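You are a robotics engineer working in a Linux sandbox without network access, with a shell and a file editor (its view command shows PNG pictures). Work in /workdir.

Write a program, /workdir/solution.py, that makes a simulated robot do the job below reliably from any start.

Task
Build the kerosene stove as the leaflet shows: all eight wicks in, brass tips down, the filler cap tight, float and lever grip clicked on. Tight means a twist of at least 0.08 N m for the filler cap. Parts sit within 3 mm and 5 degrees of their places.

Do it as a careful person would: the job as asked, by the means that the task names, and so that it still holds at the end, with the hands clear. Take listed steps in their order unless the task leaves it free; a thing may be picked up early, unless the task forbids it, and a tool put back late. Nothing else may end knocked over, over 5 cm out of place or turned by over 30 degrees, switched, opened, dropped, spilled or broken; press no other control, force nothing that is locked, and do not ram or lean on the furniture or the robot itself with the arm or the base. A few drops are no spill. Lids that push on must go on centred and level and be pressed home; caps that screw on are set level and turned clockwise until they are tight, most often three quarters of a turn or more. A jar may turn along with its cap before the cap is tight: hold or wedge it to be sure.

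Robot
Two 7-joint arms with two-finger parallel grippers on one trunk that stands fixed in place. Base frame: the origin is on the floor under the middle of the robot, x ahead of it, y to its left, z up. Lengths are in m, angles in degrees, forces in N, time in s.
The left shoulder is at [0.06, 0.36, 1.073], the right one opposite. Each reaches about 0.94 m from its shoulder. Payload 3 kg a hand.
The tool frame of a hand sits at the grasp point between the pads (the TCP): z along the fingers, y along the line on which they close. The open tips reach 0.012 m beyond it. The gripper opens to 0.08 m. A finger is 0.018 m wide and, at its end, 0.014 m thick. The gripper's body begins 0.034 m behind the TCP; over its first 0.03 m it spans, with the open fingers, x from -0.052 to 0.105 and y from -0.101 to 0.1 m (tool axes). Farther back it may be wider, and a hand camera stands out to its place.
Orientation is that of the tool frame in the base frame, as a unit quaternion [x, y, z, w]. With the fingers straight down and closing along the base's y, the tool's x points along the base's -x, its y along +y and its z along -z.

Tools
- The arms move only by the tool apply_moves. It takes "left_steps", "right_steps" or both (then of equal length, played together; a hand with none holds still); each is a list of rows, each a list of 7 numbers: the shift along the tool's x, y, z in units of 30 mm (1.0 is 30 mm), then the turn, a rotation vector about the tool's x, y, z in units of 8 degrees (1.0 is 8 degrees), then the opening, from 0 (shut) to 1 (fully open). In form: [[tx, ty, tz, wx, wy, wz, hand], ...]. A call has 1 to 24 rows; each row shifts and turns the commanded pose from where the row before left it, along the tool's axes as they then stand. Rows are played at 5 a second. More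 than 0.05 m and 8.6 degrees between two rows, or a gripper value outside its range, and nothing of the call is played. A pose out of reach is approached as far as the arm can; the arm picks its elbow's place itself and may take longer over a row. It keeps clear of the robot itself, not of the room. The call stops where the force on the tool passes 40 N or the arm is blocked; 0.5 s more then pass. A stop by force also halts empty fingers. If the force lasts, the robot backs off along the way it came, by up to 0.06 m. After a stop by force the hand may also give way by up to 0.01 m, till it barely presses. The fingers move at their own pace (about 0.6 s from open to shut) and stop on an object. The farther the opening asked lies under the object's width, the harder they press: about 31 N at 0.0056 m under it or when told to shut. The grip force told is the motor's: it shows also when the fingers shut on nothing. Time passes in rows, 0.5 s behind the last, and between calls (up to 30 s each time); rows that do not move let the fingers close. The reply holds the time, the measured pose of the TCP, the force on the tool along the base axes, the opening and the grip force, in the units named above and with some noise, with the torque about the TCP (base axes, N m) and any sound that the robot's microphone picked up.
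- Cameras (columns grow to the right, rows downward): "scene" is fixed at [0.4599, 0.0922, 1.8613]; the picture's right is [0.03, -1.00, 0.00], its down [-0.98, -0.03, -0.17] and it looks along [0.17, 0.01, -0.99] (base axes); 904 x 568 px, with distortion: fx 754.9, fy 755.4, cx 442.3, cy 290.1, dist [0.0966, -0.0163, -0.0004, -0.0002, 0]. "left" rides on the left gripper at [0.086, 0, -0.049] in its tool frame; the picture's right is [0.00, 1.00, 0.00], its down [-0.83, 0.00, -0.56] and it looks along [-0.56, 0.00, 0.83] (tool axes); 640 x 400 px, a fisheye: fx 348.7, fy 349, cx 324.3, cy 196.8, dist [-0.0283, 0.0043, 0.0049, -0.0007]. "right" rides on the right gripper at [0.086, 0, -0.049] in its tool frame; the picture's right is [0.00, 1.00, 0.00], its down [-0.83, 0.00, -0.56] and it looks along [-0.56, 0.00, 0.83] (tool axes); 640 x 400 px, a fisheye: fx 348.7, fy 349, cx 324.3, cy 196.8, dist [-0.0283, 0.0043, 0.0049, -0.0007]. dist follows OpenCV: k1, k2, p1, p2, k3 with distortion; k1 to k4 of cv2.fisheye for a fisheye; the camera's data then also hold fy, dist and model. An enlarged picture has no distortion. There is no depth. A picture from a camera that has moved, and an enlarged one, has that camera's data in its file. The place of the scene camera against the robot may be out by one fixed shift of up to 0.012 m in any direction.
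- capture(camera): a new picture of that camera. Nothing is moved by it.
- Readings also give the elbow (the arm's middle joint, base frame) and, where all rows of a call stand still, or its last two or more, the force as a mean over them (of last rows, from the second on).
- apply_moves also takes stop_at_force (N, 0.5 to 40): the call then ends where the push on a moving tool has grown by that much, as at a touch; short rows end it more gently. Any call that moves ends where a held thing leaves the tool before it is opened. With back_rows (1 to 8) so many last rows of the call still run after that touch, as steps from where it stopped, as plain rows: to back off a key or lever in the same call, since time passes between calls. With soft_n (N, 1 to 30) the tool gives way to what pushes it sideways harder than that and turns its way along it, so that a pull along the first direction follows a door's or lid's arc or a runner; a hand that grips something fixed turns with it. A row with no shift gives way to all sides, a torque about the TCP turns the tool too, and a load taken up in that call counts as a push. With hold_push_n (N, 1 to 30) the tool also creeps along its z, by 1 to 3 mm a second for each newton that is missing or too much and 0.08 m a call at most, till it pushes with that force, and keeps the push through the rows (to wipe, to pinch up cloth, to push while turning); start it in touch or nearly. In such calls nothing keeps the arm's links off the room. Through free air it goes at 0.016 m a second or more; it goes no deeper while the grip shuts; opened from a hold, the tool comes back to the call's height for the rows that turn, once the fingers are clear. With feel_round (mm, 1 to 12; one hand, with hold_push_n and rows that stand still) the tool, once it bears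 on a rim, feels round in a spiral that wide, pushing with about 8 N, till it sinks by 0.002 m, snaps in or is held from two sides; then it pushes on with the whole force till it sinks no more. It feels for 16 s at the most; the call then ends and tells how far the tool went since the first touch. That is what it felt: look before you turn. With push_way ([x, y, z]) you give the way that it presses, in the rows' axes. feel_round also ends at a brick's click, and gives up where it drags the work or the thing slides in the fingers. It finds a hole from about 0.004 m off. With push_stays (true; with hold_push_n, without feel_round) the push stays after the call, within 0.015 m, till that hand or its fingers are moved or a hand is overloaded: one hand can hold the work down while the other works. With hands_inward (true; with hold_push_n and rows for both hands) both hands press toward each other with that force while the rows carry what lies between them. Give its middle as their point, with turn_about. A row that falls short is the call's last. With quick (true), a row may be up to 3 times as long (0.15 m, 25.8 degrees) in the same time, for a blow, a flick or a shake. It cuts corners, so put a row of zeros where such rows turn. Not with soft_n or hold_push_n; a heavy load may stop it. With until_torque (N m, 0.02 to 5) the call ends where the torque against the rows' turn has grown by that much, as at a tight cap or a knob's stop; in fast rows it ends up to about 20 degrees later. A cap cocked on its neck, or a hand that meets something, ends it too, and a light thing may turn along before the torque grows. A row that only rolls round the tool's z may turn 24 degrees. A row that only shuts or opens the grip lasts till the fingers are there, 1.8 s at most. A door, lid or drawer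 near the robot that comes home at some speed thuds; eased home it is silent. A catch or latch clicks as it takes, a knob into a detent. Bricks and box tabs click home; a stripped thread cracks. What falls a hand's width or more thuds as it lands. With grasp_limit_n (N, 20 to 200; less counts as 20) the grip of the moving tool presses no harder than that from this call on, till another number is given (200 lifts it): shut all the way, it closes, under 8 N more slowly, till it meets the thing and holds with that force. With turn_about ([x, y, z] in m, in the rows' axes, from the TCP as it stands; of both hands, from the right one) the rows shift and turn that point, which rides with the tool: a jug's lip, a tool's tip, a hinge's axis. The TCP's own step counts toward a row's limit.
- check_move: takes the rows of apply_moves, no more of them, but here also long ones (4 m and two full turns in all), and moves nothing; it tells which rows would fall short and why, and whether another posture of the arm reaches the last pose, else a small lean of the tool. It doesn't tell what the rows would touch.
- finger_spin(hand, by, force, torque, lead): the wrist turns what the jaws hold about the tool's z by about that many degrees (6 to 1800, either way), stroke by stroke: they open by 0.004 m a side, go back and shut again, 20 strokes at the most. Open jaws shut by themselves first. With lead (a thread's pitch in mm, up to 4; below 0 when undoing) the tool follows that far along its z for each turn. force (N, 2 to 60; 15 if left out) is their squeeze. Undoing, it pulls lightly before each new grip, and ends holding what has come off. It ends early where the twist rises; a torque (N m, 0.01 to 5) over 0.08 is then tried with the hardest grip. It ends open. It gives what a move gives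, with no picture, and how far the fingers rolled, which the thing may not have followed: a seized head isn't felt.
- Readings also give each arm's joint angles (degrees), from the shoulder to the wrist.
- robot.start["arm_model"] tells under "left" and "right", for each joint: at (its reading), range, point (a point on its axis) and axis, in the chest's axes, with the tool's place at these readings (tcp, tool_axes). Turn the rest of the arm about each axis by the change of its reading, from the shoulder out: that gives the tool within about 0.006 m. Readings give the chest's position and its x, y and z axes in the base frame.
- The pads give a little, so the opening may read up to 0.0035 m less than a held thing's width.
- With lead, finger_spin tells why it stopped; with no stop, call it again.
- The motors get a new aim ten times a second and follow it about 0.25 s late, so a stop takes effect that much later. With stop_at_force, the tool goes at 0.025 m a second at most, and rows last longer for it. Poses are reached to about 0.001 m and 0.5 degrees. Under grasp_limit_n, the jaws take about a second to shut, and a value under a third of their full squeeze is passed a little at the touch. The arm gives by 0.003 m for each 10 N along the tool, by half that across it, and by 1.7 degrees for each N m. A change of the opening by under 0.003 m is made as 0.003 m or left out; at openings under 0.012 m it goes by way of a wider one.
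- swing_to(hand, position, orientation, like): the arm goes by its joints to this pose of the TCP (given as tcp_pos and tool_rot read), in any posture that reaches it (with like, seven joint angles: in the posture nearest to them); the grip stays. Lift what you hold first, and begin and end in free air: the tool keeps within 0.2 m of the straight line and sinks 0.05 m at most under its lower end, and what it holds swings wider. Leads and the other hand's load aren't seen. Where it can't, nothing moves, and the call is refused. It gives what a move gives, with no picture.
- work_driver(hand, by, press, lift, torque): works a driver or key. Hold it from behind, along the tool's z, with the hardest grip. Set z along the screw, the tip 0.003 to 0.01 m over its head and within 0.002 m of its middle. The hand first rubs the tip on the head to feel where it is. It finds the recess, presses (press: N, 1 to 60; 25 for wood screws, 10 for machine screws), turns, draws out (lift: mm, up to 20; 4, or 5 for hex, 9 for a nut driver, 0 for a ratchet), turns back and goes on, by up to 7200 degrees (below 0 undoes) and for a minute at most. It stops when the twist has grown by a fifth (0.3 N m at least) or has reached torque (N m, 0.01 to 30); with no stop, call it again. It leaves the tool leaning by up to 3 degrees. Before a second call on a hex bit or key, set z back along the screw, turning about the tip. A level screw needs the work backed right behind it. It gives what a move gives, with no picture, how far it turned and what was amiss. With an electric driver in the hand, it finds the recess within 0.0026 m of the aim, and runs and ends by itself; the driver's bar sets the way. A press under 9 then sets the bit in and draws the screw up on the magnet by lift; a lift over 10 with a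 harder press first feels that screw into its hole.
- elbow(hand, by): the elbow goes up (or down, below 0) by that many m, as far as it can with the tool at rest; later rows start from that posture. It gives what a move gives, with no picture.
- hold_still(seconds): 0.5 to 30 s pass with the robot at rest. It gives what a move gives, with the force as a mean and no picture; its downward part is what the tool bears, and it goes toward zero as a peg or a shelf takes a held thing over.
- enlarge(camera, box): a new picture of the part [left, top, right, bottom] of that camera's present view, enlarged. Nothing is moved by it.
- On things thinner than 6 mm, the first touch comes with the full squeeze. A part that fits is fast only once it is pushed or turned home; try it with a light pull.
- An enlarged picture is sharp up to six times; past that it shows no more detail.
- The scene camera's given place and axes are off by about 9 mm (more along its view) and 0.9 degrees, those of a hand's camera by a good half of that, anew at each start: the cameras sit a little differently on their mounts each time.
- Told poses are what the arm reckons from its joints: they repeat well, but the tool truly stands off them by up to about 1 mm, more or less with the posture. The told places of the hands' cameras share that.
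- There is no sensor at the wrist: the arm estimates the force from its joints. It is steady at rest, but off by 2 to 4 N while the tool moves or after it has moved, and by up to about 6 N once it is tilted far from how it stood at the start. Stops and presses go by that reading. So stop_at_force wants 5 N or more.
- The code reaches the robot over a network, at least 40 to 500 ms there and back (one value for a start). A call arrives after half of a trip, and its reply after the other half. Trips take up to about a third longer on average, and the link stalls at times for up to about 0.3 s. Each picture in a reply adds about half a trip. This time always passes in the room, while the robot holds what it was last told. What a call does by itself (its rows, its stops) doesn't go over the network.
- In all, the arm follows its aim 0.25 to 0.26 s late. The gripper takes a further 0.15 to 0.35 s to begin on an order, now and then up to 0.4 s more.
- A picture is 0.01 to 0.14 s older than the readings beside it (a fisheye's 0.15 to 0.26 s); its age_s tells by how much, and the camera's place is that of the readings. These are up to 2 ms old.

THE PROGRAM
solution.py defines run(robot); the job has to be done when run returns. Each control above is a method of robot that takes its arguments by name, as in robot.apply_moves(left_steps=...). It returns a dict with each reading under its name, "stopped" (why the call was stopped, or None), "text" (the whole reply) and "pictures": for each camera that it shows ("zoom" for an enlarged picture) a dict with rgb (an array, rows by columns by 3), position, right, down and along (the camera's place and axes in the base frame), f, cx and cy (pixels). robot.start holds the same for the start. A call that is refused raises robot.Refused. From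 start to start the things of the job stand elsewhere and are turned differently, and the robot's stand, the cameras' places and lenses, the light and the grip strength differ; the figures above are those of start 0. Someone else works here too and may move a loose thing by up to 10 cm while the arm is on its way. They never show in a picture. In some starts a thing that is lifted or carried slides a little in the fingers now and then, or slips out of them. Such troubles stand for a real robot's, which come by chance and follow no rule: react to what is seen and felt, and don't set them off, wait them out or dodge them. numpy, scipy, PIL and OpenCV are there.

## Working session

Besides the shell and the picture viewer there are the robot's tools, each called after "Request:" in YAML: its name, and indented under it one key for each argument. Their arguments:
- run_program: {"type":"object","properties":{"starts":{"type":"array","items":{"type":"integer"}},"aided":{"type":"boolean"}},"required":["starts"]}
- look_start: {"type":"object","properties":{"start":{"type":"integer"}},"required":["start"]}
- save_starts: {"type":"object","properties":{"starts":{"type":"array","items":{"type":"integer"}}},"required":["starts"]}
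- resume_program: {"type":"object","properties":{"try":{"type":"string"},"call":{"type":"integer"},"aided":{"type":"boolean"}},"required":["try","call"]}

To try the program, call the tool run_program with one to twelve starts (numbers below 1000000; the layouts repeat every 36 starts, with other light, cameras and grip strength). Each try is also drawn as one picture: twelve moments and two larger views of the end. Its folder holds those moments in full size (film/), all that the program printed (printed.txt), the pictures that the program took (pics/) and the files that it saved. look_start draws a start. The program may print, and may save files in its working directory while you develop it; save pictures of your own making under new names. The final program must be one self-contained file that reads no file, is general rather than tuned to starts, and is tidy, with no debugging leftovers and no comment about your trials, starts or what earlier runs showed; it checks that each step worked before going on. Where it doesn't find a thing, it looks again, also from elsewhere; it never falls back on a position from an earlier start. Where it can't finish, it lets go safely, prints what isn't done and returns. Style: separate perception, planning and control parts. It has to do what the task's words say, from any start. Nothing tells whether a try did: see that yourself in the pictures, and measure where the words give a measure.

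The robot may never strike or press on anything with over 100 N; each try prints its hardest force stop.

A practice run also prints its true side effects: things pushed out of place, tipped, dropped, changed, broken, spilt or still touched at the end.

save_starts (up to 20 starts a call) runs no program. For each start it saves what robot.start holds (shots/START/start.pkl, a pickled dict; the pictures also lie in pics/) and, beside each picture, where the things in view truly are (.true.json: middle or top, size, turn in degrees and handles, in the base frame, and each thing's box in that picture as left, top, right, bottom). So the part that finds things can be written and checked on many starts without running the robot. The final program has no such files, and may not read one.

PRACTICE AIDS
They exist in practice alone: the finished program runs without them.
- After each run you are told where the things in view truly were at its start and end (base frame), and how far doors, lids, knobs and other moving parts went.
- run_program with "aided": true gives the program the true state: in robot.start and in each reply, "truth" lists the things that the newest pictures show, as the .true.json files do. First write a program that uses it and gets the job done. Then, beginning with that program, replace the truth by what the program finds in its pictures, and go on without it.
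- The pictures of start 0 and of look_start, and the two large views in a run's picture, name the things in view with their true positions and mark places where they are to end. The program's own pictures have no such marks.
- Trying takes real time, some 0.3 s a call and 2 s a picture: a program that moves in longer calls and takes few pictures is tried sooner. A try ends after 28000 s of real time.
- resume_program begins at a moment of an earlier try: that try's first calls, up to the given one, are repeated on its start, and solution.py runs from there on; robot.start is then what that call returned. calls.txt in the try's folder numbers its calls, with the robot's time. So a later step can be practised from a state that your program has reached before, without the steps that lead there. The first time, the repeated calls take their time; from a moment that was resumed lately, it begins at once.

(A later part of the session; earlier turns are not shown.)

```bash
cd /workdir && cat src/d_scene.py
```

```text
def slides(span, step, rise=(0,)):
    """Level shifts in a square grid (mm), at each of the rises."""
    way = np.arange(-span, span + step / 2, step)
    return shift(*np.array(grid(way, way, rise)) * MM)


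def about(point, moves):
    """Moves about a point, as moves in the base frame."""
    return frame(position=point) @ moves @ frame(position=-point)


def green_rings(view):
    """Where the middle of the tank would be for each of the largest green patches in a view."""
    green = cv2.morphologyEx(np.uint8(view.tinted((1, 1, 1))[..., 1] * GRAIN < -0.12), cv2.MORPH_CLOSE, np.ones((7, 7)))
    outlines, middles = cv2.findContours(green, cv2.RETR_EXTERNAL, cv2.CHAIN_APPROX_NONE)[0], []
    for hull in sorted(map(cv2.convexHull, outlines), key=cv2.contourArea)[:-4:-1]:
        rays = view.rays(hull[:, 0].astype(float))
        span = max(angle_between(rays[:, None], rays).max(), 1)
        middles.append(view.eye + view.rays(np.array(cv2.minAreaRect(hull)[0])) * 99 * MM / np.sin(np.radians(span / 2)))
    return middles


def find_tank(view):
    """The tank's pose in a view that it mostly fills, or None."""
    for middle in green_rings(view)[:1]:
        pose = fit_tank(view, frame(position=middle - 30 * MM * UP))
        if score([view], TANK, pose) > 0.3:
            return pose
    return None


def fit_tank(view, pose):
    """The tank's pose in one view from a rough one, whichever way it is turned."""
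    way = unit(carry(pose, TANK.middle) - view.eye)
    for span, step, depths in ((33, 3, np.arange(-45, 46, 9)), (5, 1, (-8, -4, 0, 4, 8))):
        moves = frame(position=np.outer(depths, way) * MM)[:, None] @ slides(span, step)
        pose = best_move([view], TANK, pose, moves.reshape(-1, 4, 4), (0.8 + 0.4 * step) * MM)
    pose = refine([view], TANK, pose, (9, 9, 9, 1, 1, 0), (3, 2))
    pose = best_move([view], TANK, pose, about(pose[:3, 3], turn("z", np.arange(0, 360, 1.5))), 0.8 * MM)
    return refine([view], TANK, pose, (9, 9, 9, 2, 2, 2), (2, 1.5, 1, 1, 0.7))


def find_tcp(view):
    """Where a view of the open fingers has the point between their pads, in the camera's frame; or None."""
    view.hidden_by = []
    pose = best_move([view], PADS, view.tool, slides(12, 1.2, np.arange(-12, 12.1, 1.2)), 0.7 * MM)
    pose = refine([view], PADS, pose, (3, 3, 3, 0.7, 0.7, 0.7), (1.5, 1, 0.7, 0.5))
    return carry(inverse(view.pose), pose[:3, 3]) if score([view], PADS, pose) > 0.5 else None


def calibrate(lens, views, sightings, tcp):
    """How a camera really sits on its mount, the tank's pose, and how far the views are still at odds.

    `sightings` are the tank's pose as each view has it, `tcp` is what find_tcp gave."""
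    marks = np.array([[*polar(0.06, a), 0.075] for a in range(0, 360, 90)])
    seen = [carry(inverse(v.pose) @ pose, marks) for v, pose in zip(views, sightings)]

    def tank_pose(numbers):
        return shift(*numbers[6:9]) @ turn("z", numbers[9])

    def misses(numbers):
        mount = twist(numbers[:6])
        off = [carry(v.told @ mount, s) - carry(tank_pose(numbers), marks) for v, s in zip(views, seen)]
        pads = np.zeros(3) if tcp is None else 4 * carry(lens @ mount, tcp)
        return np.concatenate([np.ravel(off) / MM, pads / MM, numbers[:3] / (8 * MM), numbers[3:6] / 0.015])

    fit = least_squares(misses, [0, 0, 0, 0, 0, 0, *sightings[0][:3, 3], heading(sightings[0])], x_scale="jac")
    return twist(fit.x[:6]), tank_pose(fit.x), np.abs(fit.fun[:-9]).max() * MM


def level_plane(centre, height, cell, behind):
    """A grid of points over the table, from its front to some way behind the centre."""
    xs, ys = np.arange(-0.29, behind, cell), np.arange(-0.6, 0.6, cell)
    return np.stack(np.broadcast_arrays(xs[:, None], ys, height), -1) + centre


def peaks(values, count, apart):
    """The places of the highest peaks of a map."""
    tops = np.argwhere(values == cv2.dilate(values, np.ones((2 * apart + 1, 2 * apart + 1))))
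    return [tuple(top) for top in tops[np.argsort(-values[tuple(tops.T)])[:count]]]


def outline_places(views, shape, rest, yaws, centre, count):
    """The poses at which a shape's outline from above shows best; it lies as in `rest`, turned by one of the yaws."""
    cell = 2 * MM
    points, tangents = shape.edges(carry(inverse(rest), 50 * UP), cell)
    points, tangents = carry(rest, points), tangents @ rest[:3, :3].T
    height = np.median(points[:, 2])
    level = np.abs(points[:, 2] - height) < 3 * MM
    plane = level_plane(centre, height, cell, 0.25)
    field, seen_by = np.zeros((2,) + plane.shape[:2], np.float32), np.zeros(plane.shape[:2], np.float32)
    for view in views:
        seen = view.shows(plane.reshape(-1, 3)).reshape(seen_by.shape)
        if seen.any():
            seen_by += seen
            for layer, way in zip(field, unit(np.array([[1.0, 0, 0], [1, 1, 0]]))):
                layer[seen] += edge_support(view, shape.tint, plane[seen], way, view.blur(plane[seen], 0.8 * cell))
    field /= np.maximum(seen_by, 1)
    half = int(np.linalg.norm(points[level, :2], axis=1).max() / cell) + 1
    best, best_yaw = np.full(seen_by.shape, -np.inf), np.zeros(seen_by.shape)
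    for yaw in yaws:
        cells = np.round(carry(turn("z", yaw), points[level])[:, :2] / cell).astype(int) + half
        twice = 2 * (np.arctan2(tangents[level, 1], tangents[level, 0]) + np.radians(yaw))
        kernels = np.zeros((2, 2 * half + 1, 2 * half + 1), np.float32)
        np.add.at(kernels, (slice(None), *cells.T), [np.cos(twice), np.sin(twice)])
        match = sum(cv2.filter2D(f, -1, k, borderType=cv2.BORDER_CONSTANT) for f, k in zip(field, kernels))
        best, best_yaw = np.maximum(best, match), np.where(match > best, yaw, best_yaw)
    return [shift(*plane[top][:2], centre[2]) @ turn("z", best_yaw[top]) @ rest for top in peaks(best, count, 5)]


def spot_places(views, cues, centre, others, count):
    """The points at which a short, small spot stands out best in all the cues, where the views see past the other things."""
    plane = level_plane(centre, 0.01, 2.5 * MM, 0.13)
    total, seen_by = np.zeros(plane.shape[:2] + (len(cues),), np.float32), np.zeros(plane.shape[:2], np.float32)
    ends = np.int32(np.round(polar(9, np.arange(0, 180, 15)))).T
    bars = [cv2.line(np.zeros((19, 19), np.uint8), (9 - x, 9 - y), (9 + x, 9 + y), 1) for x, y in ends.tolist()]
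    for view in views:
        seen = view.shows(plane.reshape(-1, 3), others).reshape(seen_by.shape)
        seen = cv2.erode(np.uint8(seen), np.ones((3, 3))) > 0
        seen_by += seen
        colours = view.colours(view.project(plane))
        for k, cue in enumerate(cues):
            values = colours @ np.float32(cue)
            around = np.max([cv2.dilate(np.where(seen, cv2.erode(np.where(seen, values, 9), bar), -9), bar) for bar in bars], 0)
            total[..., k] += cv2.GaussianBlur(np.where(seen, values - around, 0) ** 2, (0, 0), 2)
    spots = np.prod(total / (cv2.GaussianBlur(seen_by, (0, 0), 2)[..., None] + 0.5), 2)
    return [plane[top] for top in peaks(spots, count, 6)]


def wick_poses(views, point, floor, count):
    """The likeliest poses of a wick with its tip on the floor near a point: along them the views have a white streak."""
    x, y, tilt, yaw = grid(*[(-4 * MM, 0, 4 * MM)] * 2, np.arange(18, 97, 3), np.arange(0, 360, 2))
    tips, axes = np.stack([x, y, 0 * x], 1) + [*point[:2], floor + WICK.radius], direction(tilt, yaw)
    streaks = np.zeros(len(axes))
    for view in views:
        aside = 6.5 * MM * unit(np.cross(tips - view.eye, axes))
        for length in np.linspace(0.01, 0.085, 12):
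            pixels = view.project(tips + length * axes + np.multiply.outer((-1, 0, 1), aside))
            left, middle, right = view.colours(pixels) @ np.float32(WHITE)
            streaks += np.clip(middle - np.maximum(left, right), 0, 0.15) * view.frames(pixels[1])
    best = np.argsort(-streaks)[:2000]
    return [with_axis(tips[k] - 4 * MM * axes[k], axes[k]) for k in best[spread(axes[best], 0.1, count)]]


ANY_AXES = [direction(tilt, yaw)
            for tilt, count in ((0, 1), (20, 8), (40, 14), (65, 14), (93, 22), (120, 10), (150, 8), (180, 1))
            for yaw in np.arange(count) * 360 / count]


def any_poses(views, shape, point, floor, others, count):
    """The likeliest poses of a small thing that lies any way up near a point, on or just under the floor's height."""
    moves, skin, found = slides(10.5, 1.5, (-10.5, -7, -3.5, 0)), shape.skin(), []
    for axis in ANY_AXES:
        pose = with_axis([*point[:2], floor], axis) @ frame(position=-shape.middle)
        pose = raised(pose, floor - carry(pose, skin)[:, 2].min())
        values = evidence(views, shape, pose, moves, 1.0 * MM, others)
        found.append((values.max(), moves[np.argmax(values)] @ pose))
    return [pose for _, pose in sorted(found, key=lambda entry: -entry[0])[:count]]


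class Thing:
    """Something on the table, and where it was last seen."""

    def __init__(self, name, shape, kind=None, seat=None):
        self.name, self.shape, self.kind, self.seat = name, shape, kind, seat
        self.small = bool(kind and kind.colour)
        self.round = bool(kind and not kind.sides)
        self.pose = self.last_seen = None
        self.placed = self.fitted = False       # thought to be on its seat; made sure of

    @property
    def middle(self):
        return carry(self.pose, self.shape.middle)

    @property
    def mark(self):
        """The point by which it is found: its middle, or a wick's tip."""
        return carry(self.pose, 4 * MM * UP) if self.shape is WICK else self.middle

    @property
    def lying(self):
        return lean(self.pose) > (15 if self.shape is WICK else 60)

    def lose(self):
        """Notes that the thing is not where it was thought to be."""
        if self.pose is not None:
            self.last_seen, self.pose, self.placed = self.middle, None, False


class Scene:
    """What is known of the things on the table."""

    def __init__(self):
        self.tank, self.rack, self.mat = Thing("tank", TANK), Thing("wick block", RACK), Thing("mat", MAT)
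        self.parts = [Thing(kind.name, kind.shape, kind, seat) for kind in KINDS for seat in kind.seats]
        self.unseen = None

    @property
    def floor(self):
        """The height of the mat's top."""
        return self.tank.pose[2, 3]

    def things(self, *left_out):
        return [t for t in (self.tank, self.rack, *self.parts) if t.pose is not None and t not in left_out]

    def bodies(self, *left_out):
        return [(t.shape, t.pose) for t in self.things(*left_out)]

    def seat(self, part):
        """The pose in which a part belongs."""
        seat = self.tank.pose @ part.seat
        for carrier in self.parts:
            if carrier.name == part.kind.carrier and carrier.fitted:
                seat[:2, 3] = carry(carrier.pose, carrier.shape.height * UP)[:2]
        return seat

    def move_tank(self, pose):
        """Notes a new pose of the tank, which takes along what sits on it."""
        for part in self.parts:
            if part.placed:
                part.pose = pose @ inverse(self.tank.pose) @ part.pose
        self.tank.pose = pose

    def over_seat(self, part):
        """Whether a part is over its seat, or was when it was last seen."""
        point = part.last_seen if part.pose is None else part.middle
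        return point is not None and np.linalg.norm(point[:2] - self.seat(part)[:2, 3]) < 0.02

    def presume_placed(self):
        """Takes the parts that were lost over their seats to be on them, till they have been looked for there."""
        for part in self.parts:
            if part.pose is None and self.over_seat(part):
                part.pose, part.placed = self.seat(part), True

    def ground(self):
        """The mat and the table as pillars, or the height up to which things may stand that are not yet seen."""
        if self.unseen is not None:
            return np.array([[0, 0, 0, 2, 2, 0, 0, self.unseen]])
        return np.vstack([MAT.pillars(self.mat.pose), [0, 0, 0, 2, 2, 0, 0, self.floor - MAT_THICKNESS]])

    def obstacles(self, *left_out):
        """All that stands on the ground as pillars, with the room behind the mat in which the leaflet leans."""
        pillars = [shape.pillars(pose) for shape, pose in self.bodies(*left_out)]
        if self.tank.pose is not None:
            mat = shift(-0.055) @ frame(position=self.tank.pose[:3, 3]) if self.mat.pose is None else self.mat.pose
            pillars.append(LEAFLET_ROOM.pillars(mat))
        return np.vstack([np.zeros((1, 8)), *pillars])

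    def strays(self, distance, *left_out):
        """Pillars over all places that the loose parts would take if they were moved by some distance."""
        loose = [t for t in self.things(self.tank, self.rack, *left_out) if distance and not t.placed and t.shape is not WICK]
        return [[*t.middle[:2], 0, 0, 0, 0, t.shape.radius + distance, t.shape.pillars(t.pose)[:, 7].max()] for t in loose]

    def pillars(self, *left_out):
        return np.vstack([self.ground(), self.obstacles(*left_out)])

    def score(self, views, thing, pose):
        return score(views, thing.shape, pose, self.bodies(thing))

    def fit(self, views, thing, pose):
        """The pose of a thing near a rough one; upright and on the mat where the views come close to that."""
        shape, others, spin = thing.shape, self.bodies(thing), 0 if thing.round else 5
        if thing.kind is None or shape is WICK and lean(pose) < 1:
            pose = best_move(views, shape, pose, slides(3, 1), 0.8 * MM, others)
            return refine(views, shape, pose, (3, 3, 0, 0, 0, spin), (2, 1.5, 1, 1), others)
        if not thing.round:
            turns = about(pose[:3, 3], turn("z", np.arange(0, 360 / thing.kind.sides, 2)))
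            pose = best_move(views, shape, pose, turns, 2 * MM, others)
        tilt, reaches = (15, (2, 1.5, 1.5, 1, 1, 0.7, 0.5)) if thing.small else (5, (5, 4, 3, 2, 2, 1.5, 1, 1))
        pose = refine(views, shape, pose, (5, 5, 5, tilt, tilt, spin), reaches, others, pose @ shift(z=0.7 * shape.height))
        if lean(pose) < 15:
            upright = shift(*carry(pose, shape.middle)[:2], self.floor) @ turn("z", heading(pose))
            upright = refine(views, shape, upright, (3, 3, 0, 0, 0, spin), (1.5, 1, 0.7), others)
            if self.score(views, thing, upright) > self.score(views, thing, pose) - 0.05:
                return upright
        return pose

    def has_colour(self, views, part, pose):
        """Whether what the views show at a pose is more like this small part in colour than like the others."""
        points = carry(pose, part.shape.solids[0].skin(4 * MM))
        colours = [view.colours(view.project(points[view.shows(points, self.bodies(part))])) for view in views]
        colours = np.vstack([np.zeros((1, 3)), *colours])[:, 1:]
        return part.kind is min((kind for kind in KINDS if kind.colour),
                                key=lambda kind: np.linalg.norm(np.median(colours, 0) - kind.colour))

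    def choose(self, views, thing, poses, least):
        """Gives a thing the fitted pose that the views bear out best, or None if no score reaches `least`."""
        poses = [self.fit(views, thing, pose) for pose in poses]
        scores = [self.score(views, thing, pose) * (not thing.small or self.has_colour(views, thing, pose)) for pose in poses]
        thing.lose()
        if max(scores, default=0) >= least:
            thing.pose = poses[np.argmax(scores)]
        DBG(thing, scores, poses)
        return thing.pose is not None

    def find(self, views, thing):
        """Looks for one of the larger things all over the table, or for a wick in its block."""
        centre, shape = self.tank.pose[:3, 3], thing.shape
        if thing is self.mat:
            return self.choose(views, thing, outline_places(views, shape, np.eye(4), np.arange(-12, 12.1, 0.5), centre, 1), 0.4)
        if shape is WICK:
            poses = [self.rack.pose @ place(at, 0) for at in RACK_HOLES if self.rack.pose is not None]
        else:
            poses = outline_places(views, shape, np.eye(4), np.arange(0, 180, 4) if thing is self.rack else [0], centre, 6)
        poses = [pose for pose in poses if all(np.linalg.norm((pose - t.pose)[:2, 3]) > t.shape.radius
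                                               for t in self.things(thing, self.rack))]
        if shape is WICK:
            return any(self.choose(views, thing, [pose], 0.35) for pose in poses)
        return self.choose(views, thing, poses, 0.45)

    def find_tank_again(self, views):
        """Looks for the tank all over the table; False if it isn't seen."""
        poses = []
        for pose in outline_places(views, TANK, np.eye(4), [0], self.tank.pose[:3, 3], 3):
            pose = best_move(views, TANK, pose, about(pose[:3, 3], turn("z", np.arange(0, 360, 1.5))), 1 * MM)
            poses.append(refine(views, TANK, pose, (3, 3, 0, 0, 0, 3), (3, 2, 1.5, 1)))
        scores = [score(views, TANK, pose) for pose in poses]
        DBG("tank again", np.array(scores))
        if max(scores) > 0.35:
            self.move_tank(poses[np.argmax(scores)])
        return max(scores) > 0.35

    def spots(self, views, part):
        """The likeliest points for a small part, or for the tip of a wick."""
        spots = spot_places(views, part.kind.cues, self.tank.pose[:3, 3], self.bodies(part), 6)
        taken = [other.mark for other in self.things(part, self.tank, self.rack) if other.kind.cues]
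        spots = [spot for spot in spots if all(np.linalg.norm(spot - mark) > 0.017 for mark in taken)]
        return spots[:2] + ([part.last_seen] if part.small and part.last_seen is not None else []) + spots[2:4]

    def follow(self, views, thing, span):
        """The pose of a thing that has at most slid `span` mm since it was last seen, and its score."""
        shape, others = thing.shape, self.bodies(thing)
        spin = 0 if thing.round and lean(thing.pose) < 10 else 2
        pose = best_move(views, shape, thing.pose, slides(span, 1), 0.8 * MM, others)
        pose = refine(views, shape, pose, (2, 2, 0, 0, 0, spin), (1.5, 1, 0.7, 0.5), others, frame(position=thing.middle))
        return pose, self.score(views, thing, pose)

    def register(self, view):
        """Shifts a view from afar so that it has the tank where the tank is; False if it doesn't show the tank."""
        others = self.bodies(self.tank)
        pose = best_move([view], TANK, self.tank.pose, slides(6, 1), 1 * MM, others)
        pose = refine([view], TANK, pose, (2, 2, 2, 0, 0, 0), (2, 1.5, 1, 0.7), others)
        shown = self.score([view], self.tank, pose) > 0.35
        view.pose = frame(position=(self.tank.pose - pose)[:3, 3]) @ view.pose
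        return shown

    def likeliest(self, views, part, poses):
        """The first of some poses unless a later one is clearly borne out better, and its score."""
        scores = [self.score(views, part, pose) for pose in poses]
        best = np.argmax(scores - 0.04 * np.arange(len(poses)))
        DBG("  likeliest", np.array(scores))
        return poses[best], scores[best]

    def in_hand(self, views, part, tool):
        """The pose of a part that may have slid or swung between the pads, and its score."""
        shape, others, pads = part.shape, self.bodies(part), tool @ shift(z=PAD_MIDDLE)
        droop = 5 if part.kind.wall else 1
        freedom = np.array([2, 0.3, 2, droop, 4, droop / 2])
        reaches = (3, 2, 1.5, 1, 1, 0.7) if part.kind.wall else (1.5, 1, 1, 0.7, 0.5)
        along, out, swing, sag = grid(np.arange(-8, 8.1, 2), np.arange(-4, 12.1, 2), np.arange(-24, 24.1, 2),
                                      np.arange(-8, 8.1, 2) if part.kind.wall else [0])
        slips = pads @ shift(along * MM, 0, out * MM) @ turn("y", swing) @ turn("x", sag) @ inverse(pads)
        slipped = best_move(views, shape, part.pose, slips, 1.2 * MM, others)
        return self.likeliest(views, part, [refine(views, shape, pose, share * freedom, reaches, others, pads)
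                                            for pose, share in ((part.pose, 0.15), (part.pose, 1), (slipped, 1))])

    def on_seat(self, views, part, highest):
        """The pose of a part that was let go on its seat and may stand up to `highest` over it, and its score."""
        shape, others, seat, moves = part.shape, self.bodies(part), self.seat(part), slides(2, 1)
        poses = raised(seat, np.arange(0, highest, 1.5 * MM))
        values = np.array([evidence(views, shape, pose, moves, 0.6 * MM, others) for pose in poses])
        rises = [0, *{top[0] for top in peaks(values.max(1, keepdims=True), 3, 1)} - {0}]
        poses = [moves[np.argmax(values[rise])] @ poses[rise] for rise in rises]
        freedom = (1.5, 1.5, 1.5, 2, 2, 0 if part.round else 2)
        return self.likeliest(views, part, [refine(views, shape, pose, freedom, (1.5, 1, 1, 0.7), others,
                                                   pose @ shift(z=0.7 * shape.height)) for pose in poses])


def DBG(*a):
    pass
```

```bash
cd /workdir && cat src/h_lookout.py
```

```text
class Lookout:
    """Takes the cameras to where they see what is wanted, and keeps the scene up to date."""

    def __init__(self, scene, planner, mover):
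        self.scene, self.planner, self.mover, self.arms = scene, planner, mover, mover.arms

    def go_and_see(self, target, distance, angle, arms=None, unlike=(), ignored=()):
        """Brings a camera to bear on the target; gives its arm, or None if no hand gets there."""
        for _ in range(3):
            option = self.planner.viewpoint(target, distance, angle, arms, unlike, ignored)
            if option is None:
                break
            try:
                self.mover.travel(option.arm, option.pose)
                return option.arm
            except Replan:
                continue
        return None

    def find_tank(self):
        """Looks down on the table from one place after another till the tank shows."""
        for arm, y in zip(self.arms[::-1] * 2, (-0.05, 0.05, -0.3, 0.3)):
            self.mover.travel(arm, shift(0.47, y, 1.18) @ hand_down(180, 14))
            for middle in green_rings(arm.look(carry(arm.pose @ arm.lens, 0.45 * UP), 0.4)):
                view = arm.look(middle, 0.15)
                pose = view and find_tank(view)
                if pose is not None:
                    return pose
        raise Setback("the tank is not to be seen")

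    def calibrate(self, arm):
        """Finds out how an arm's camera sits, from the fingers and from the tank; gives the tank's pose."""
        arm.mount = np.eye(4)
        arm.set_jaws(FULL_WIDTH)
        centre, views, sightings, tcp = self.scene.tank.pose[:3, 3], [], [], None
        for angle in (35, 35, 5, 25, 40, 15):
            if self.go_and_see(centre + 0.1 * UP, 0.25, angle, [arm], [unit(centre + 0.1 * UP - v.eye) for v in views]):
                view = arm.look(centre + 0.06 * UP, 0.125)
                pose = fit_tank(view, self.scene.tank.pose)
                if score([view], TANK, pose) > 0.4:
                    views.append(view)
                    sightings.append(pose)
                if tcp is None:
                    tcp = find_tcp(arm.look(arm.pose[:3, 3], 0.07))
            if len(views) >= 3:
                mount, tank, miss = calibrate(arm.lens, views, sightings, tcp)
                DBG("calibrated", arm.hand, mount, tank, miss, tcp)
                if miss < 1.5 * MM:
                    arm.mount = mount
                    return tank
        raise Setback(f"the {arm.hand} camera gives no steady view of the tank")

    def get_bearings(self):
        """Finds the tank, and makes both arms and their cameras agree on where it is."""
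        scene = self.scene
        scene.tank.pose, scene.unseen = None, min(arm.pose[2, 3] for arm in self.arms) - 0.06
        scene.tank.pose = self.find_tank()
        scene.unseen = scene.floor + TALLEST
        scene.tank.pose = self.calibrate(self.arms[1])
        offset = (scene.tank.pose - self.calibrate(self.arms[0]))[:3, 3]
        if np.linalg.norm(offset) > 4 * MM:
            raise Setback("the arms disagree on where the tank is")
        self.arms[0].offset += offset

    def survey(self, angle):
        """Views of the whole mat from above."""
        views, centre = [], self.scene.tank.pose[:3, 3] + [-0.07, 0, 0]
        for y in (0.12, 0.36, -0.12, -0.36):
            arm = self.go_and_see(centre + [0, y, 0], 0.44, angle, [self.arms[int(y < 0)]], ignored=self.scene.things())
            if arm:
                views += [arm.look(centre + [0, y + aside, 0], 0.23) for aside in (-0.24, 0, 0.24) if abs(y + aside) < 0.4]
        return [view for view in views if view]

    def face(self, part, point, angle=30, unlike=()):
        """Brings a camera near a part that is about a point; gives its arm, or None."""
        return self.go_and_see(point, 0.16 + 1.6 * part.shape.size, angle, unlike=unlike, ignored=[part])

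    def close_views(self, part, point):
        """Views of a thing from near by and from different sides."""
        views = []
        for angle in (42, 42, 30) if part.kind.cues else (30, 30):
            arm = self.face(part, point, angle, [unit(point - view.eye) for view in views])
            view = arm and arm.look(point, 1.1 * part.shape.size + 0.016)
            if view:
                views.append(view)
        return views

    def inspect(self, part, point):
        """Finds how a small part or a wick lies that has its mark near a point; False if it is not there."""
        scene, views = self.scene, self.close_views(part, point)
        DBG("views", part.name, [v.index for v in views])
        if part.shape is WICK:
            tips = [point, *scene.spots(views, part)[:2]]
            return scene.choose(views, part, [p for tip in tips for p in wick_poses(views, tip, scene.floor, 2)], 0.45)
        return scene.choose(views, part, any_poses(views, part.shape, point, scene.floor, scene.bodies(part), 6), 0.5)

    def find_again(self, part):
        """Looks how a part has come to lie that was set down or pushed."""
        if part.kind.cues:
            found = self.inspect(part, part.mark)
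        else:
            views = self.close_views(part, part.middle)
            found = self.scene.choose(views, part, [part.pose], 0.45) or self.scene.find(views, part)
        if not found:
            raise Setback(f"the {part.name} is not where it was left")

    def take_stock(self):
        """Finds all that is loose on the table, as far as it is not where it was."""
        scene, views = self.scene, []
        scene.presume_placed()
        loose = [part for part in scene.parts if not scene.over_seat(part)]
        loose.sort(key=lambda part: (part.small, len(part.kind.cues), -part.shape.radius))
        large = [scene.mat, scene.rack, *(part for part in loose if not part.kind.cues)]
        for angle in (0, 25):
            scene.unseen = scene.floor + TALLEST
            views += self.survey(angle)
            if scene.score(views, scene.tank, scene.tank.pose) < 0.5 and not scene.find_tank_again(views):
                missing = [scene.tank.name]
                continue
            for thing in (scene.rack, *loose):
                DBG("  stock", thing.name, thing.pose is not None and scene.score(views, thing, thing.pose))
                if thing.pose is not None and scene.score(views, thing, thing.pose) < 0.42:
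                    thing.lose()
            for thing in (scene.mat, scene.rack, *loose):
                if thing.pose is None and not thing.small:
                    scene.find(views, thing)
            if all(thing.pose is not None for thing in large):
                scene.unseen = None
                for part in loose:
                    if part.pose is None and (part.small or angle or part.last_seen is not None):
                        any(self.inspect(part, spot) for spot in scene.spots(views, part))
            missing = [thing.name for thing in (scene.mat, scene.rack, *loose) if thing.pose is None]
            if not missing:
                return
        raise Setback("not to be seen: " + ", ".join(missing))

    def confirm(self, arm, part):
        """Checks from over a part that it still lies as it did; gives the small move that it has made."""
        view = arm.look(part.middle, 1.15 * part.shape.size + 0.008)
        pose, value = self.scene.follow([view], part, 5) if view else (None, 0)
        DBG("confirm", part, pose, value)
        if value < 0.4:
            part.lose()
            self.planner.shunned.append((arm, arm.pose))
            raise Setback(f"the {part.name} is no longer where it was")
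        moved, before, part.pose = pose @ inverse(part.pose), part.middle, pose
        if np.linalg.norm(part.middle - before) > 2.5 * MM:
            raise Replan(f"the {part.name} has shifted")
        return moved

    def confirm_tank(self, arm, seat):
        """Checks from over a seat where the tank is."""
        scene = self.scene
        aims = (seat[:3, 3] + scene.tank.middle) / 2, seat[:3, 3], scene.tank.middle + 0.06 * UP
        view = next(filter(None, (arm.look(aim, 0.11) for aim in aims)), None)
        pose, value = scene.follow([view], scene.tank, 8) if view else (None, 0)
        DBG("tank", scene.tank, pose, value)
        if value < 0.35:
            self.planner.shunned.append((arm, arm.pose))
            raise Setback("the tank is no longer where it was")
        scene.move_tank(pose)

    def both_views(self, arm, part, point, radius):
        """Views of a point near the tank from the working hand and from the resting one."""
        other = self.arms[arm is self.arms[0]]
        views = [arm.look(point, radius)]
        wide = other.look(self.scene.tank.middle + 0.02 * UP, 0.13)
        near = other.look(point, radius)
        if wide and near:
            for view in (wide, near):
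                view.hidden_by += [(fingers(arm.width), arm.pose), (PALM, arm.pose), (WRIST, arm.pose)]
            if self.scene.register(wide):
                near.pose[:3, 3] = wide.eye
                views.append(near)
        return [view for view in views if view]

    def check_load(self, arm):
        """Measures how the held part sits in the fingers."""
        part = arm.load
        views = self.both_views(arm, part, part.middle, 1.1 * part.shape.size + 0.008)
        pose, value = self.scene.in_hand(views, part, arm.pose)
        DBG("held", part, pose, value, len(views))
        if value < 0.35:
            arm.swung = True
            raise Setback(f"the {part.name} is not in the fingers as it should be")
        part.pose, arm.grasp = pose, inverse(pose) @ arm.pose

    def check_seat(self, arm, part, highest):
        """Measures where a part has come to rest on its seat; gives its offset from that, and its lean."""
        seat = self.scene.seat(part)
        self.confirm_tank(arm, seat)
        seat = self.scene.seat(part)
        views = self.both_views(arm, part, carry(seat, part.shape.middle) + highest / 2 * UP, 1.1 * part.shape.size + highest / 2)
        pose, value = self.scene.on_seat(views, part, highest)
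        DBG("seat", part, pose, value, len(views))
        if value < 0.4:
            part.lose()
            part.last_seen = None
            raise Setback(f"the {part.name} is not on its seat")
        part.pose = pose
        return part.middle - carry(seat, part.shape.middle), lean(pose)
```

```bash
cd /workdir && cat src/z_dev.py; cat rep.py; sed -n 1,60p src/b_shapes.py
```

```text
# ---------------------------------------------------------------- development only
import os, pickle, time, json, builtins, traceback, sys
cv2.setNumThreads(1)
_LOG = sys.stdout if "OFFLINE" in globals() else open("log.txt", "w")
_REC = []
TRUTH = {}


def note(*a):
    builtins.print(*a, file=_LOG, flush=True)


def print(*a):
    note("##", *a)
    builtins.print(*a)


def six(p):
    return (untwist(p) * [1e3, 1e3, 1e3, 57.3, 57.3, 57.3]).round(1).tolist()


NAMES = {"wick": "stove wick", "float": "oil float"}


def vs_truth(part, pose):
    seen = TRUTH.get(NAMES.get(part.name, part.name))
    if not seen or pose is None:
        return ""
    m = carry(pose, part.shape.middle)
    t = min(seen[max(seen)], key=lambda t: np.linalg.norm(m - t["centre"]))
    return f"[true{max(seen) - len(_REC) + 1}: err {((m - t['centre']) * 1e3).round(1).tolist()} tilt {t['tilt']} vs {lean(pose):.1f}]"


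def tl(p):
    return f"{heading(p):.0f}/{np.degrees(np.arcsin(p[2, 0])):.0f}"


def DBG(*a):
    r = lambda v: np.round(v, 2).tolist()
    if isinstance(a[0], Thing):
        thing, scores, poses = a
        if thing.shape is not WICK or thing.pose is None:
            note("FOUND", thing.name, r(scores), [round(float(lean(p))) for p in poses], None if thing.pose is None else r(thing.middle * 1e3), vs_truth(thing, thing.pose))
    elif a[0] == "calibrated":
        note("CAL", a[1], six(a[2]), six(a[3]), r(a[4] * 1e3), a[5] is not None)
    elif a[0] in ("confirm", "tank", "held", "seat"):
        thing, pose, value = a[1:4]
        d = "" if pose is None else f"moved {np.round((carry(pose, thing.shape.middle) - thing.middle) * 1e3, 1).tolist()} by {angle_between(pose[:3, 2], thing.pose[:3, 2]):.1f} yaw {wrapped(heading(pose) - heading(thing.pose)):.1f}"
        note(a[0].upper(), thing.name, r(value), a[4:], d, vs_truth(thing, pose))
    elif a[0] == "move":
        m = a[2]
        note("MOVE", a[1].name, m and (f"SHOVE {m.arm.hand} {m.cost:.1f} {r(m.move * 1e3)} {tl(m.start)} w{m.width}" if isinstance(m, Shove) else f"{m.part.name} {m.arm.hand} {m.cost:.1f} {tl(m.pick)}>{tl(m.target @ m.grasp)} final={m.final}"))
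    else:
        note(a[0].upper(), *[r(v) if isinstance(v, (np.ndarray, float)) else v for v in a[1:]])


_JOB, _STATE = [], {}
_job_init = Job.__init__


def _init(self, robot):
    _job_init(self, robot)
    _JOB.append(self)


Job.__init__ = _init


def all_things(scene):
    return [scene.tank, scene.rack, scene.mat, *scene.parts]


def snapshot():
    if not _JOB:
        return None
    job = _JOB[-1]
    things = all_things(job.scene)
    return dict(things=[(None if t.pose is None else t.pose.copy(), t.fitted) for t in things], unseen=job.scene.unseen,
                arms=[(a.mount.copy(), a.offset.copy(), things.index(a.load) if a.load else None, a.grasp, a.lens, a.opening) for a in job.arms])


def restore(job, state):
    things = all_things(job.scene)
    for t, (pose, fitted) in zip(things, state["things"]):
        t.pose, t.fitted, t.placed = pose, fitted, fitted
    job.scene.unseen = state["unseen"]
    for a, (mount, offset, load, grasp, lens, opening) in zip(job.arms, state["arms"]):
        a.mount, a.offset, a.load, a.grasp, a.lens, a.opening = mount, offset, None if load is None else things[load], grasp, lens, opening


_FILE = None if "OFFLINE" in globals() else open("rec.pkl", "wb")


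def keep(entry):
    pickle.dump(entry, _FILE)
    _FILE.flush()
    _REC.append(None)


def load_rec(path):
    f, rec = open(path, "rb"), []
    with suppress(EOFError):
        while True:
            entry = pickle.load(f)
            rec += entry if isinstance(entry, list) else [entry]
    return rec


class Tap:
    def __init__(self, robot):
        self._r, self.start, self.Refused, self._t = robot, robot.start, robot.Refused, time.process_time()
        keep(("start", {}, robot.start))

    def __getattr__(self, name):
        def call(**kw):
            cpu = time.process_time() - self._t
            try:
                r = getattr(self._r, name)(**kw)
            except self.Refused as e:
                note(len(_REC), name, "REFUSED", e)
                keep((name, kw, "refused"))
                raise
            slim = dict(r)
            if r.get("pictures"):
                slim["pictures"] = {k: dict(p, rgb=cv2.imencode(".png", p["rgb"], [cv2.IMWRITE_PNG_COMPRESSION, 1])[1]) for k, p in r["pictures"].items()}
            keep((name, kw, slim))
            _STATE[len(_REC) - 1] = snapshot()
            for t in r.get("truth") or []:
                TRUTH[t["name"]] = {len(_REC): TRUTH.get(t["name"], {}).get(len(_REC), []) + [t]}
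            h = kw.get("hand") or kw.get("camera") or ("left" if "left_steps" in kw else "right")
            opts = {k: v for k, v in kw.items() if not k.endswith("_steps") and k not in ("hand", "camera", "position", "orientation", "like", "seconds")}
            text = ""
            if name in ("apply_moves", "swing_to"):
                T = frame(Rotation.from_quat(r[h + "_tool_rot"]).as_matrix(), r[h + "_tcp_pos"])
                text = f"n{len(kw.get(h + '_steps', []))} t{r['t']} {r[h + '_tcp_pos']} yaw{heading(T):.0f} tilt{np.degrees(np.arcsin(T[2, 0])):.0f} q{np.round(r[h + '_joint angles']).astype(int).tolist()} F{r[h + '_wrist_force']} Tz{r[h + '_torque'][2]} w{r[h + '_gripper_width']}"
            if name == "check_move":
                text = str({k: v for k, v in r.items() if "short" in k})[:400]
            if name != "hold_still" and (name != "check_move" or len(text) > 2):
                note(" ", len(_REC) - 1, name[:5], h[0], opts or "", text, ("STOP " + r["stopped"][:150]) if r.get("stopped") else "", ("HEARD " + str(r["heard"])) if r.get("heard") else "", f"cpu{cpu:.1f}" if cpu > 1 else "")
            self._t = time.process_time()
            return r
        return call


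_view_init = View.__init__


def _vinit(self, *a):
    _view_init(self, *a)
    self.index = len(_REC) - 1


View.__init__ = _vinit
_run = run


def resumed(robot, name, call):
    rec = load_rec(f"/workdir/runs/{name}/rec.pkl")
    states = pickle.load(open(f"/workdir/runs/{name}/state.pkl", "rb"))
    now, robot.start = robot.start, rec[0][2]
    _REC[:] = []
    _FILE.seek(0)
    _FILE.truncate()
    for entry in rec[:call + 1]:
        keep(entry)
    _STATE.update({k: v for k, v in states.items() if k <= call})
    job = Job(robot)
    restore(job, states[call])
    while "left_tcp_pos" not in rec[call][2]:
        call -= 1
    for a in job.arms:
        a.read(rec[call][2])
    return job


def stock_only(self):
    self.lookout.get_bearings()
    self.lookout.take_stock()


def run(robot):
    try:
        _run(Tap(robot))
    except Exception:
        note(traceback.format_exc())
        builtins.print(traceback.format_exc()[-700:])
    finally:
        pickle.dump(_STATE, open("state.pkl", "wb"))
        builtins.print("cpu", round(time.process_time()), "MB", __import__("resource").getrusage(0).ru_maxrss // 1024)
"""Offline access to a run: R=Run('013_start16'); R.at(i) puts the job in its state at call i; R.view(i) is the picture of call i."""
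import os; os.environ.setdefault('OMP_NUM_THREADS','1')
import pickle,glob,numpy as np,cv2,sys,types
from mont import mont
g={'OFFLINE':1,'__name__':'sol'}
sys.modules['sol']=types.ModuleType('sol'); g=sys.modules['sol'].__dict__; g['OFFLINE']=1
exec(''.join(open(f).read() for f in sorted(glob.glob('/workdir/src/*.py'))),g)
globals().update({k:v for k,v in g.items() if not k.startswith('_') and k!='print'})
np.set_printoptions(precision=2,suppress=True,linewidth=160)
Arm.check_hold=lambda self:None
class Run:
    def __init__(s,name):
        s.dir=(glob.glob(f'/workdir/runs/{name}') or sorted(glob.glob(f'/workdir/runs/{name}*')))[0]
        s.rec=load_rec(s.dir+'/rec.pkl')
        s.states=pickle.load(open(s.dir+'/state.pkl','rb')) if os.path.exists(s.dir+'/state.pkl') else {}
        s.start=s.rec[0][2]; s.Refused=KeyError; s.job=Job(s); s.scene=s.job.scene; s.arms=s.job.arms; s.planner=s.job.planner
    def part(s,name,k=0): return [p for p in all_things(s.scene) if name in p.name][k]
    def read(s,i):
        while not (isinstance(s.rec[i][2],dict) and 'left_tcp_pos' in s.rec[i][2]): i-=1
        for a in s.arms: a.read(s.rec[i][2])
    def at(s,i):
        if i in s.states: restore(s.job,s.states[i])
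        s.read(i)
    def picture(s,i):
        p=dict(s.rec[i][2]['pictures']['zoom']); p['rgb']=cv2.imdecode(p['rgb'],-1); return p
    def view(s,i):
        a=s.arms[s.rec[i][1]['camera']=='right']; s.read(i)
        return View(s.picture(i),a.pose,a.lens,a.mount,a.width)
    def pics(s,a=0,b=10**6): return [i for i,r in enumerate(s.rec) if r[0]=='enlarge' and a<=i<=b and r[2]!='refused']
    def truth(s,name,upto=10**6):
        for r in s.rec[:upto+1][::-1]:
            ts=[t for t in (r[2].get('truth') or []) if name in t['name']] if isinstance(r[2],dict) else []
            if ts: return ts
def overlay(view,items,others=(),scale=1):
    im=cv2.resize(view.rgb,None,fx=scale,fy=scale,interpolation=cv2.INTER_CUBIC).copy()
    for shape,pose in items:
        P,T=visible_edges(view,shape,pose,others)
        for u in view.project(P):
            q=np.round((u+0.5)*scale-0.5).astype(int); im[q[1]:q[1]+2,q[0]:q[0]+2]=(0,255,255)
    return im
def show(ims,cols=3,h=None): mont(ims,'/workdir/tmp/m.png',cols,h)
def both(R,own,wide,near):
    """the views of Lookout.both_views"""
    V=[R.view(own)]; w,n=R.view(wide),R.view(near); arm=R.arms[R.rec[own][1]['camera']=='right']
    for v in (w,n): v.hidden_by += [(fingers(arm.width), arm.pose), (PALM, arm.pose), (WRIST, arm.pose)]
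    ok=R.scene.register(w); n.pose[:3,3]=w.eye
    return V+[n] if ok else V


# ======================================================================================
# The things: their shapes (mm), their seats on the tank and where to hold them
# ======================================================================================

def tube(inside, outside, foot, top, at=(0, 0)):
    return Turned([(inside, foot), (outside, foot), (outside, top), (inside, top)], at)


def place(at, height, yaw=0):
    return shift(at[0] * MM, at[1] * MM, height * MM) @ turn("z", yaw)


WICK_TUBES = [polar(42, 22.5 + 45 * k) for k in range(8)]
LEG_ANGLES = (0, 120, 240)
LEG_SOCKETS = [polar(85.7, a) for a in LEG_ANGLES]
NECK, FLOAT_SOCKET, LEVER_PIN = polar(84, 180), polar(84, -60), polar(114.1, 60)
RACK_HOLES = list(zip(*grid((-19, 19), (-57, -19, 19, 57))))

TANK = Shape([
    Turned([(0, 0), (99, 0), (99, 51.5), (0, 51.5)], faint=(1,)),
    Turned([(0, 50), (70.1, 50), (70.1, 58.4), (60.7, 58.4), (60.7, 65.5), (48.5, 65.5), (48.5, 72.5),
            (28.1, 72.5), (28.1, 79.5), (0, 79.5)], faint=(1, 3, 5, 7)),
    *[tube(5.24, 6.4, 72, 84.5, at) for at in WICK_TUBES],
    *[tube(6.6, 8.4, 50, 59.6, at) for at in LEG_SOCKETS],
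    tube(8.1, 9.6, 50, 63.6, NECK), tube(7.6, 9.85, 50, 64.3, FLOAT_SOCKET), tube(0, 3, 58, 69.3, LEVER_PIN),
    Block((70, 121), (-6, 6), (55, 58), yaw=60)])
RACK = Shape([Block((-34, 34), (-74, 74), (0, 45.3))], tint=(1, 1.5, 1.5))
MAT_THICKNESS, TALLEST = 10.6 * MM, 0.15
MAT = Shape([Block((-170, 170), (-439, 439), (-0.2, 0))], tint=(1, 1.5, 1.5))
LEAFLET_ROOM = Shape([Block((x, 600), (-700, 700), (0, 1.75 * (x - 170))) for x in range(185, 336, 25)])

WICK = Shape([Turned([(0, 0), (1.8, 0), (3.5, 5), (3.5, 91.7), (0, 91.7)], blunt=(1, 2))])
GRIP = Shape([Turned([(0, 14), (3.4, 14), (3.4, 1.3), (4.3, 0), (8.4, 0), (11.5, 4.6), (11.5, 19), (7.9, 23), (0, 23)],
                     faint=(1,), blunt=(5, 6))], tint=(0.5, 2, 0))
FLOAT = Shape([Turned([(0, 0), (4.9, 0), (6, 2.2), (6, 9.9), (11, 9.9), (11, 13.8), (0, 13.8)], faint=(3,), blunt=(1, 2, 4, 5)),
               Turned([(0, 13.8), (10, 13.8), (10, 24), (7, 27.7), (0, 27.7)], blunt=(2, 3), clear=True),
               Turned([(0, 20.5), (4.5, 20.5), (3.6, 24), (0, 24)], blunt=(1, 2))], tint=(1, 1.5, 0.5))
CAP = Shape([Turned([(0, 11), (11.3, 11), (11.3, 1.9), (12.4, 0), (15, 0), (15, 13), (14.2, 14), (0, 14)], faint=(1,))],
            tint=(1, 1, 1.5))
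THREAD_LENGTH, THREAD_DEGREES = 4 * MM, 720
INNER = Shape([tube(30.3, 32.4, 0, 90)])
OUTER = Shape([tube(50.3, 52.5, 0, 87)])
JACKET = Shape([tube(63.0, 65.2, 0, 82)])
PLATE = Shape([Turned([(0, 0), (28, 0), (30, 4.3), (30, 6), (37, 6), (37, 7.8), (7, 9.7), (7, 20), (0, 20)])])
STAND = Shape([tube(76, 92.8, 118.7, 123.2), *[tube(0, 4.5, 0, 118.7, at) for at in LEG_SOCKETS],
               *[Block((46.7, 91.8), (-2.3, 2.3), (123.2, 139.8), yaw=a) for a in LEG_ANGLES]], tint=(1, 0.3, 0.3))


def fingers(width, stroke=0.0):
    """The two fingers in the tool frame, with the room that they take in shutting by `stroke`."""
    gap, shut = width / MM / 2, (width - stroke) / MM / 2
    steps = [(0, 14.5, -6.5, 12), (8, 19, -12, -6.5), (8, 24, -17.5, -12), (8, 28, -34, -17.5)]
    return Shape([Block((-9.3, 9.3), (side * (shut + inner), side * (gap + outer)), (back, front))
                  for side in (-1, 1) for inner, outer, back, front in steps])


PALM = Shape([Block((-half, half), (-101, 101), (back, front))
              for half, back, front in ((22, -48, -34), (25, -62, -48), (28, -77, -62), (32, -125, -77))])
```

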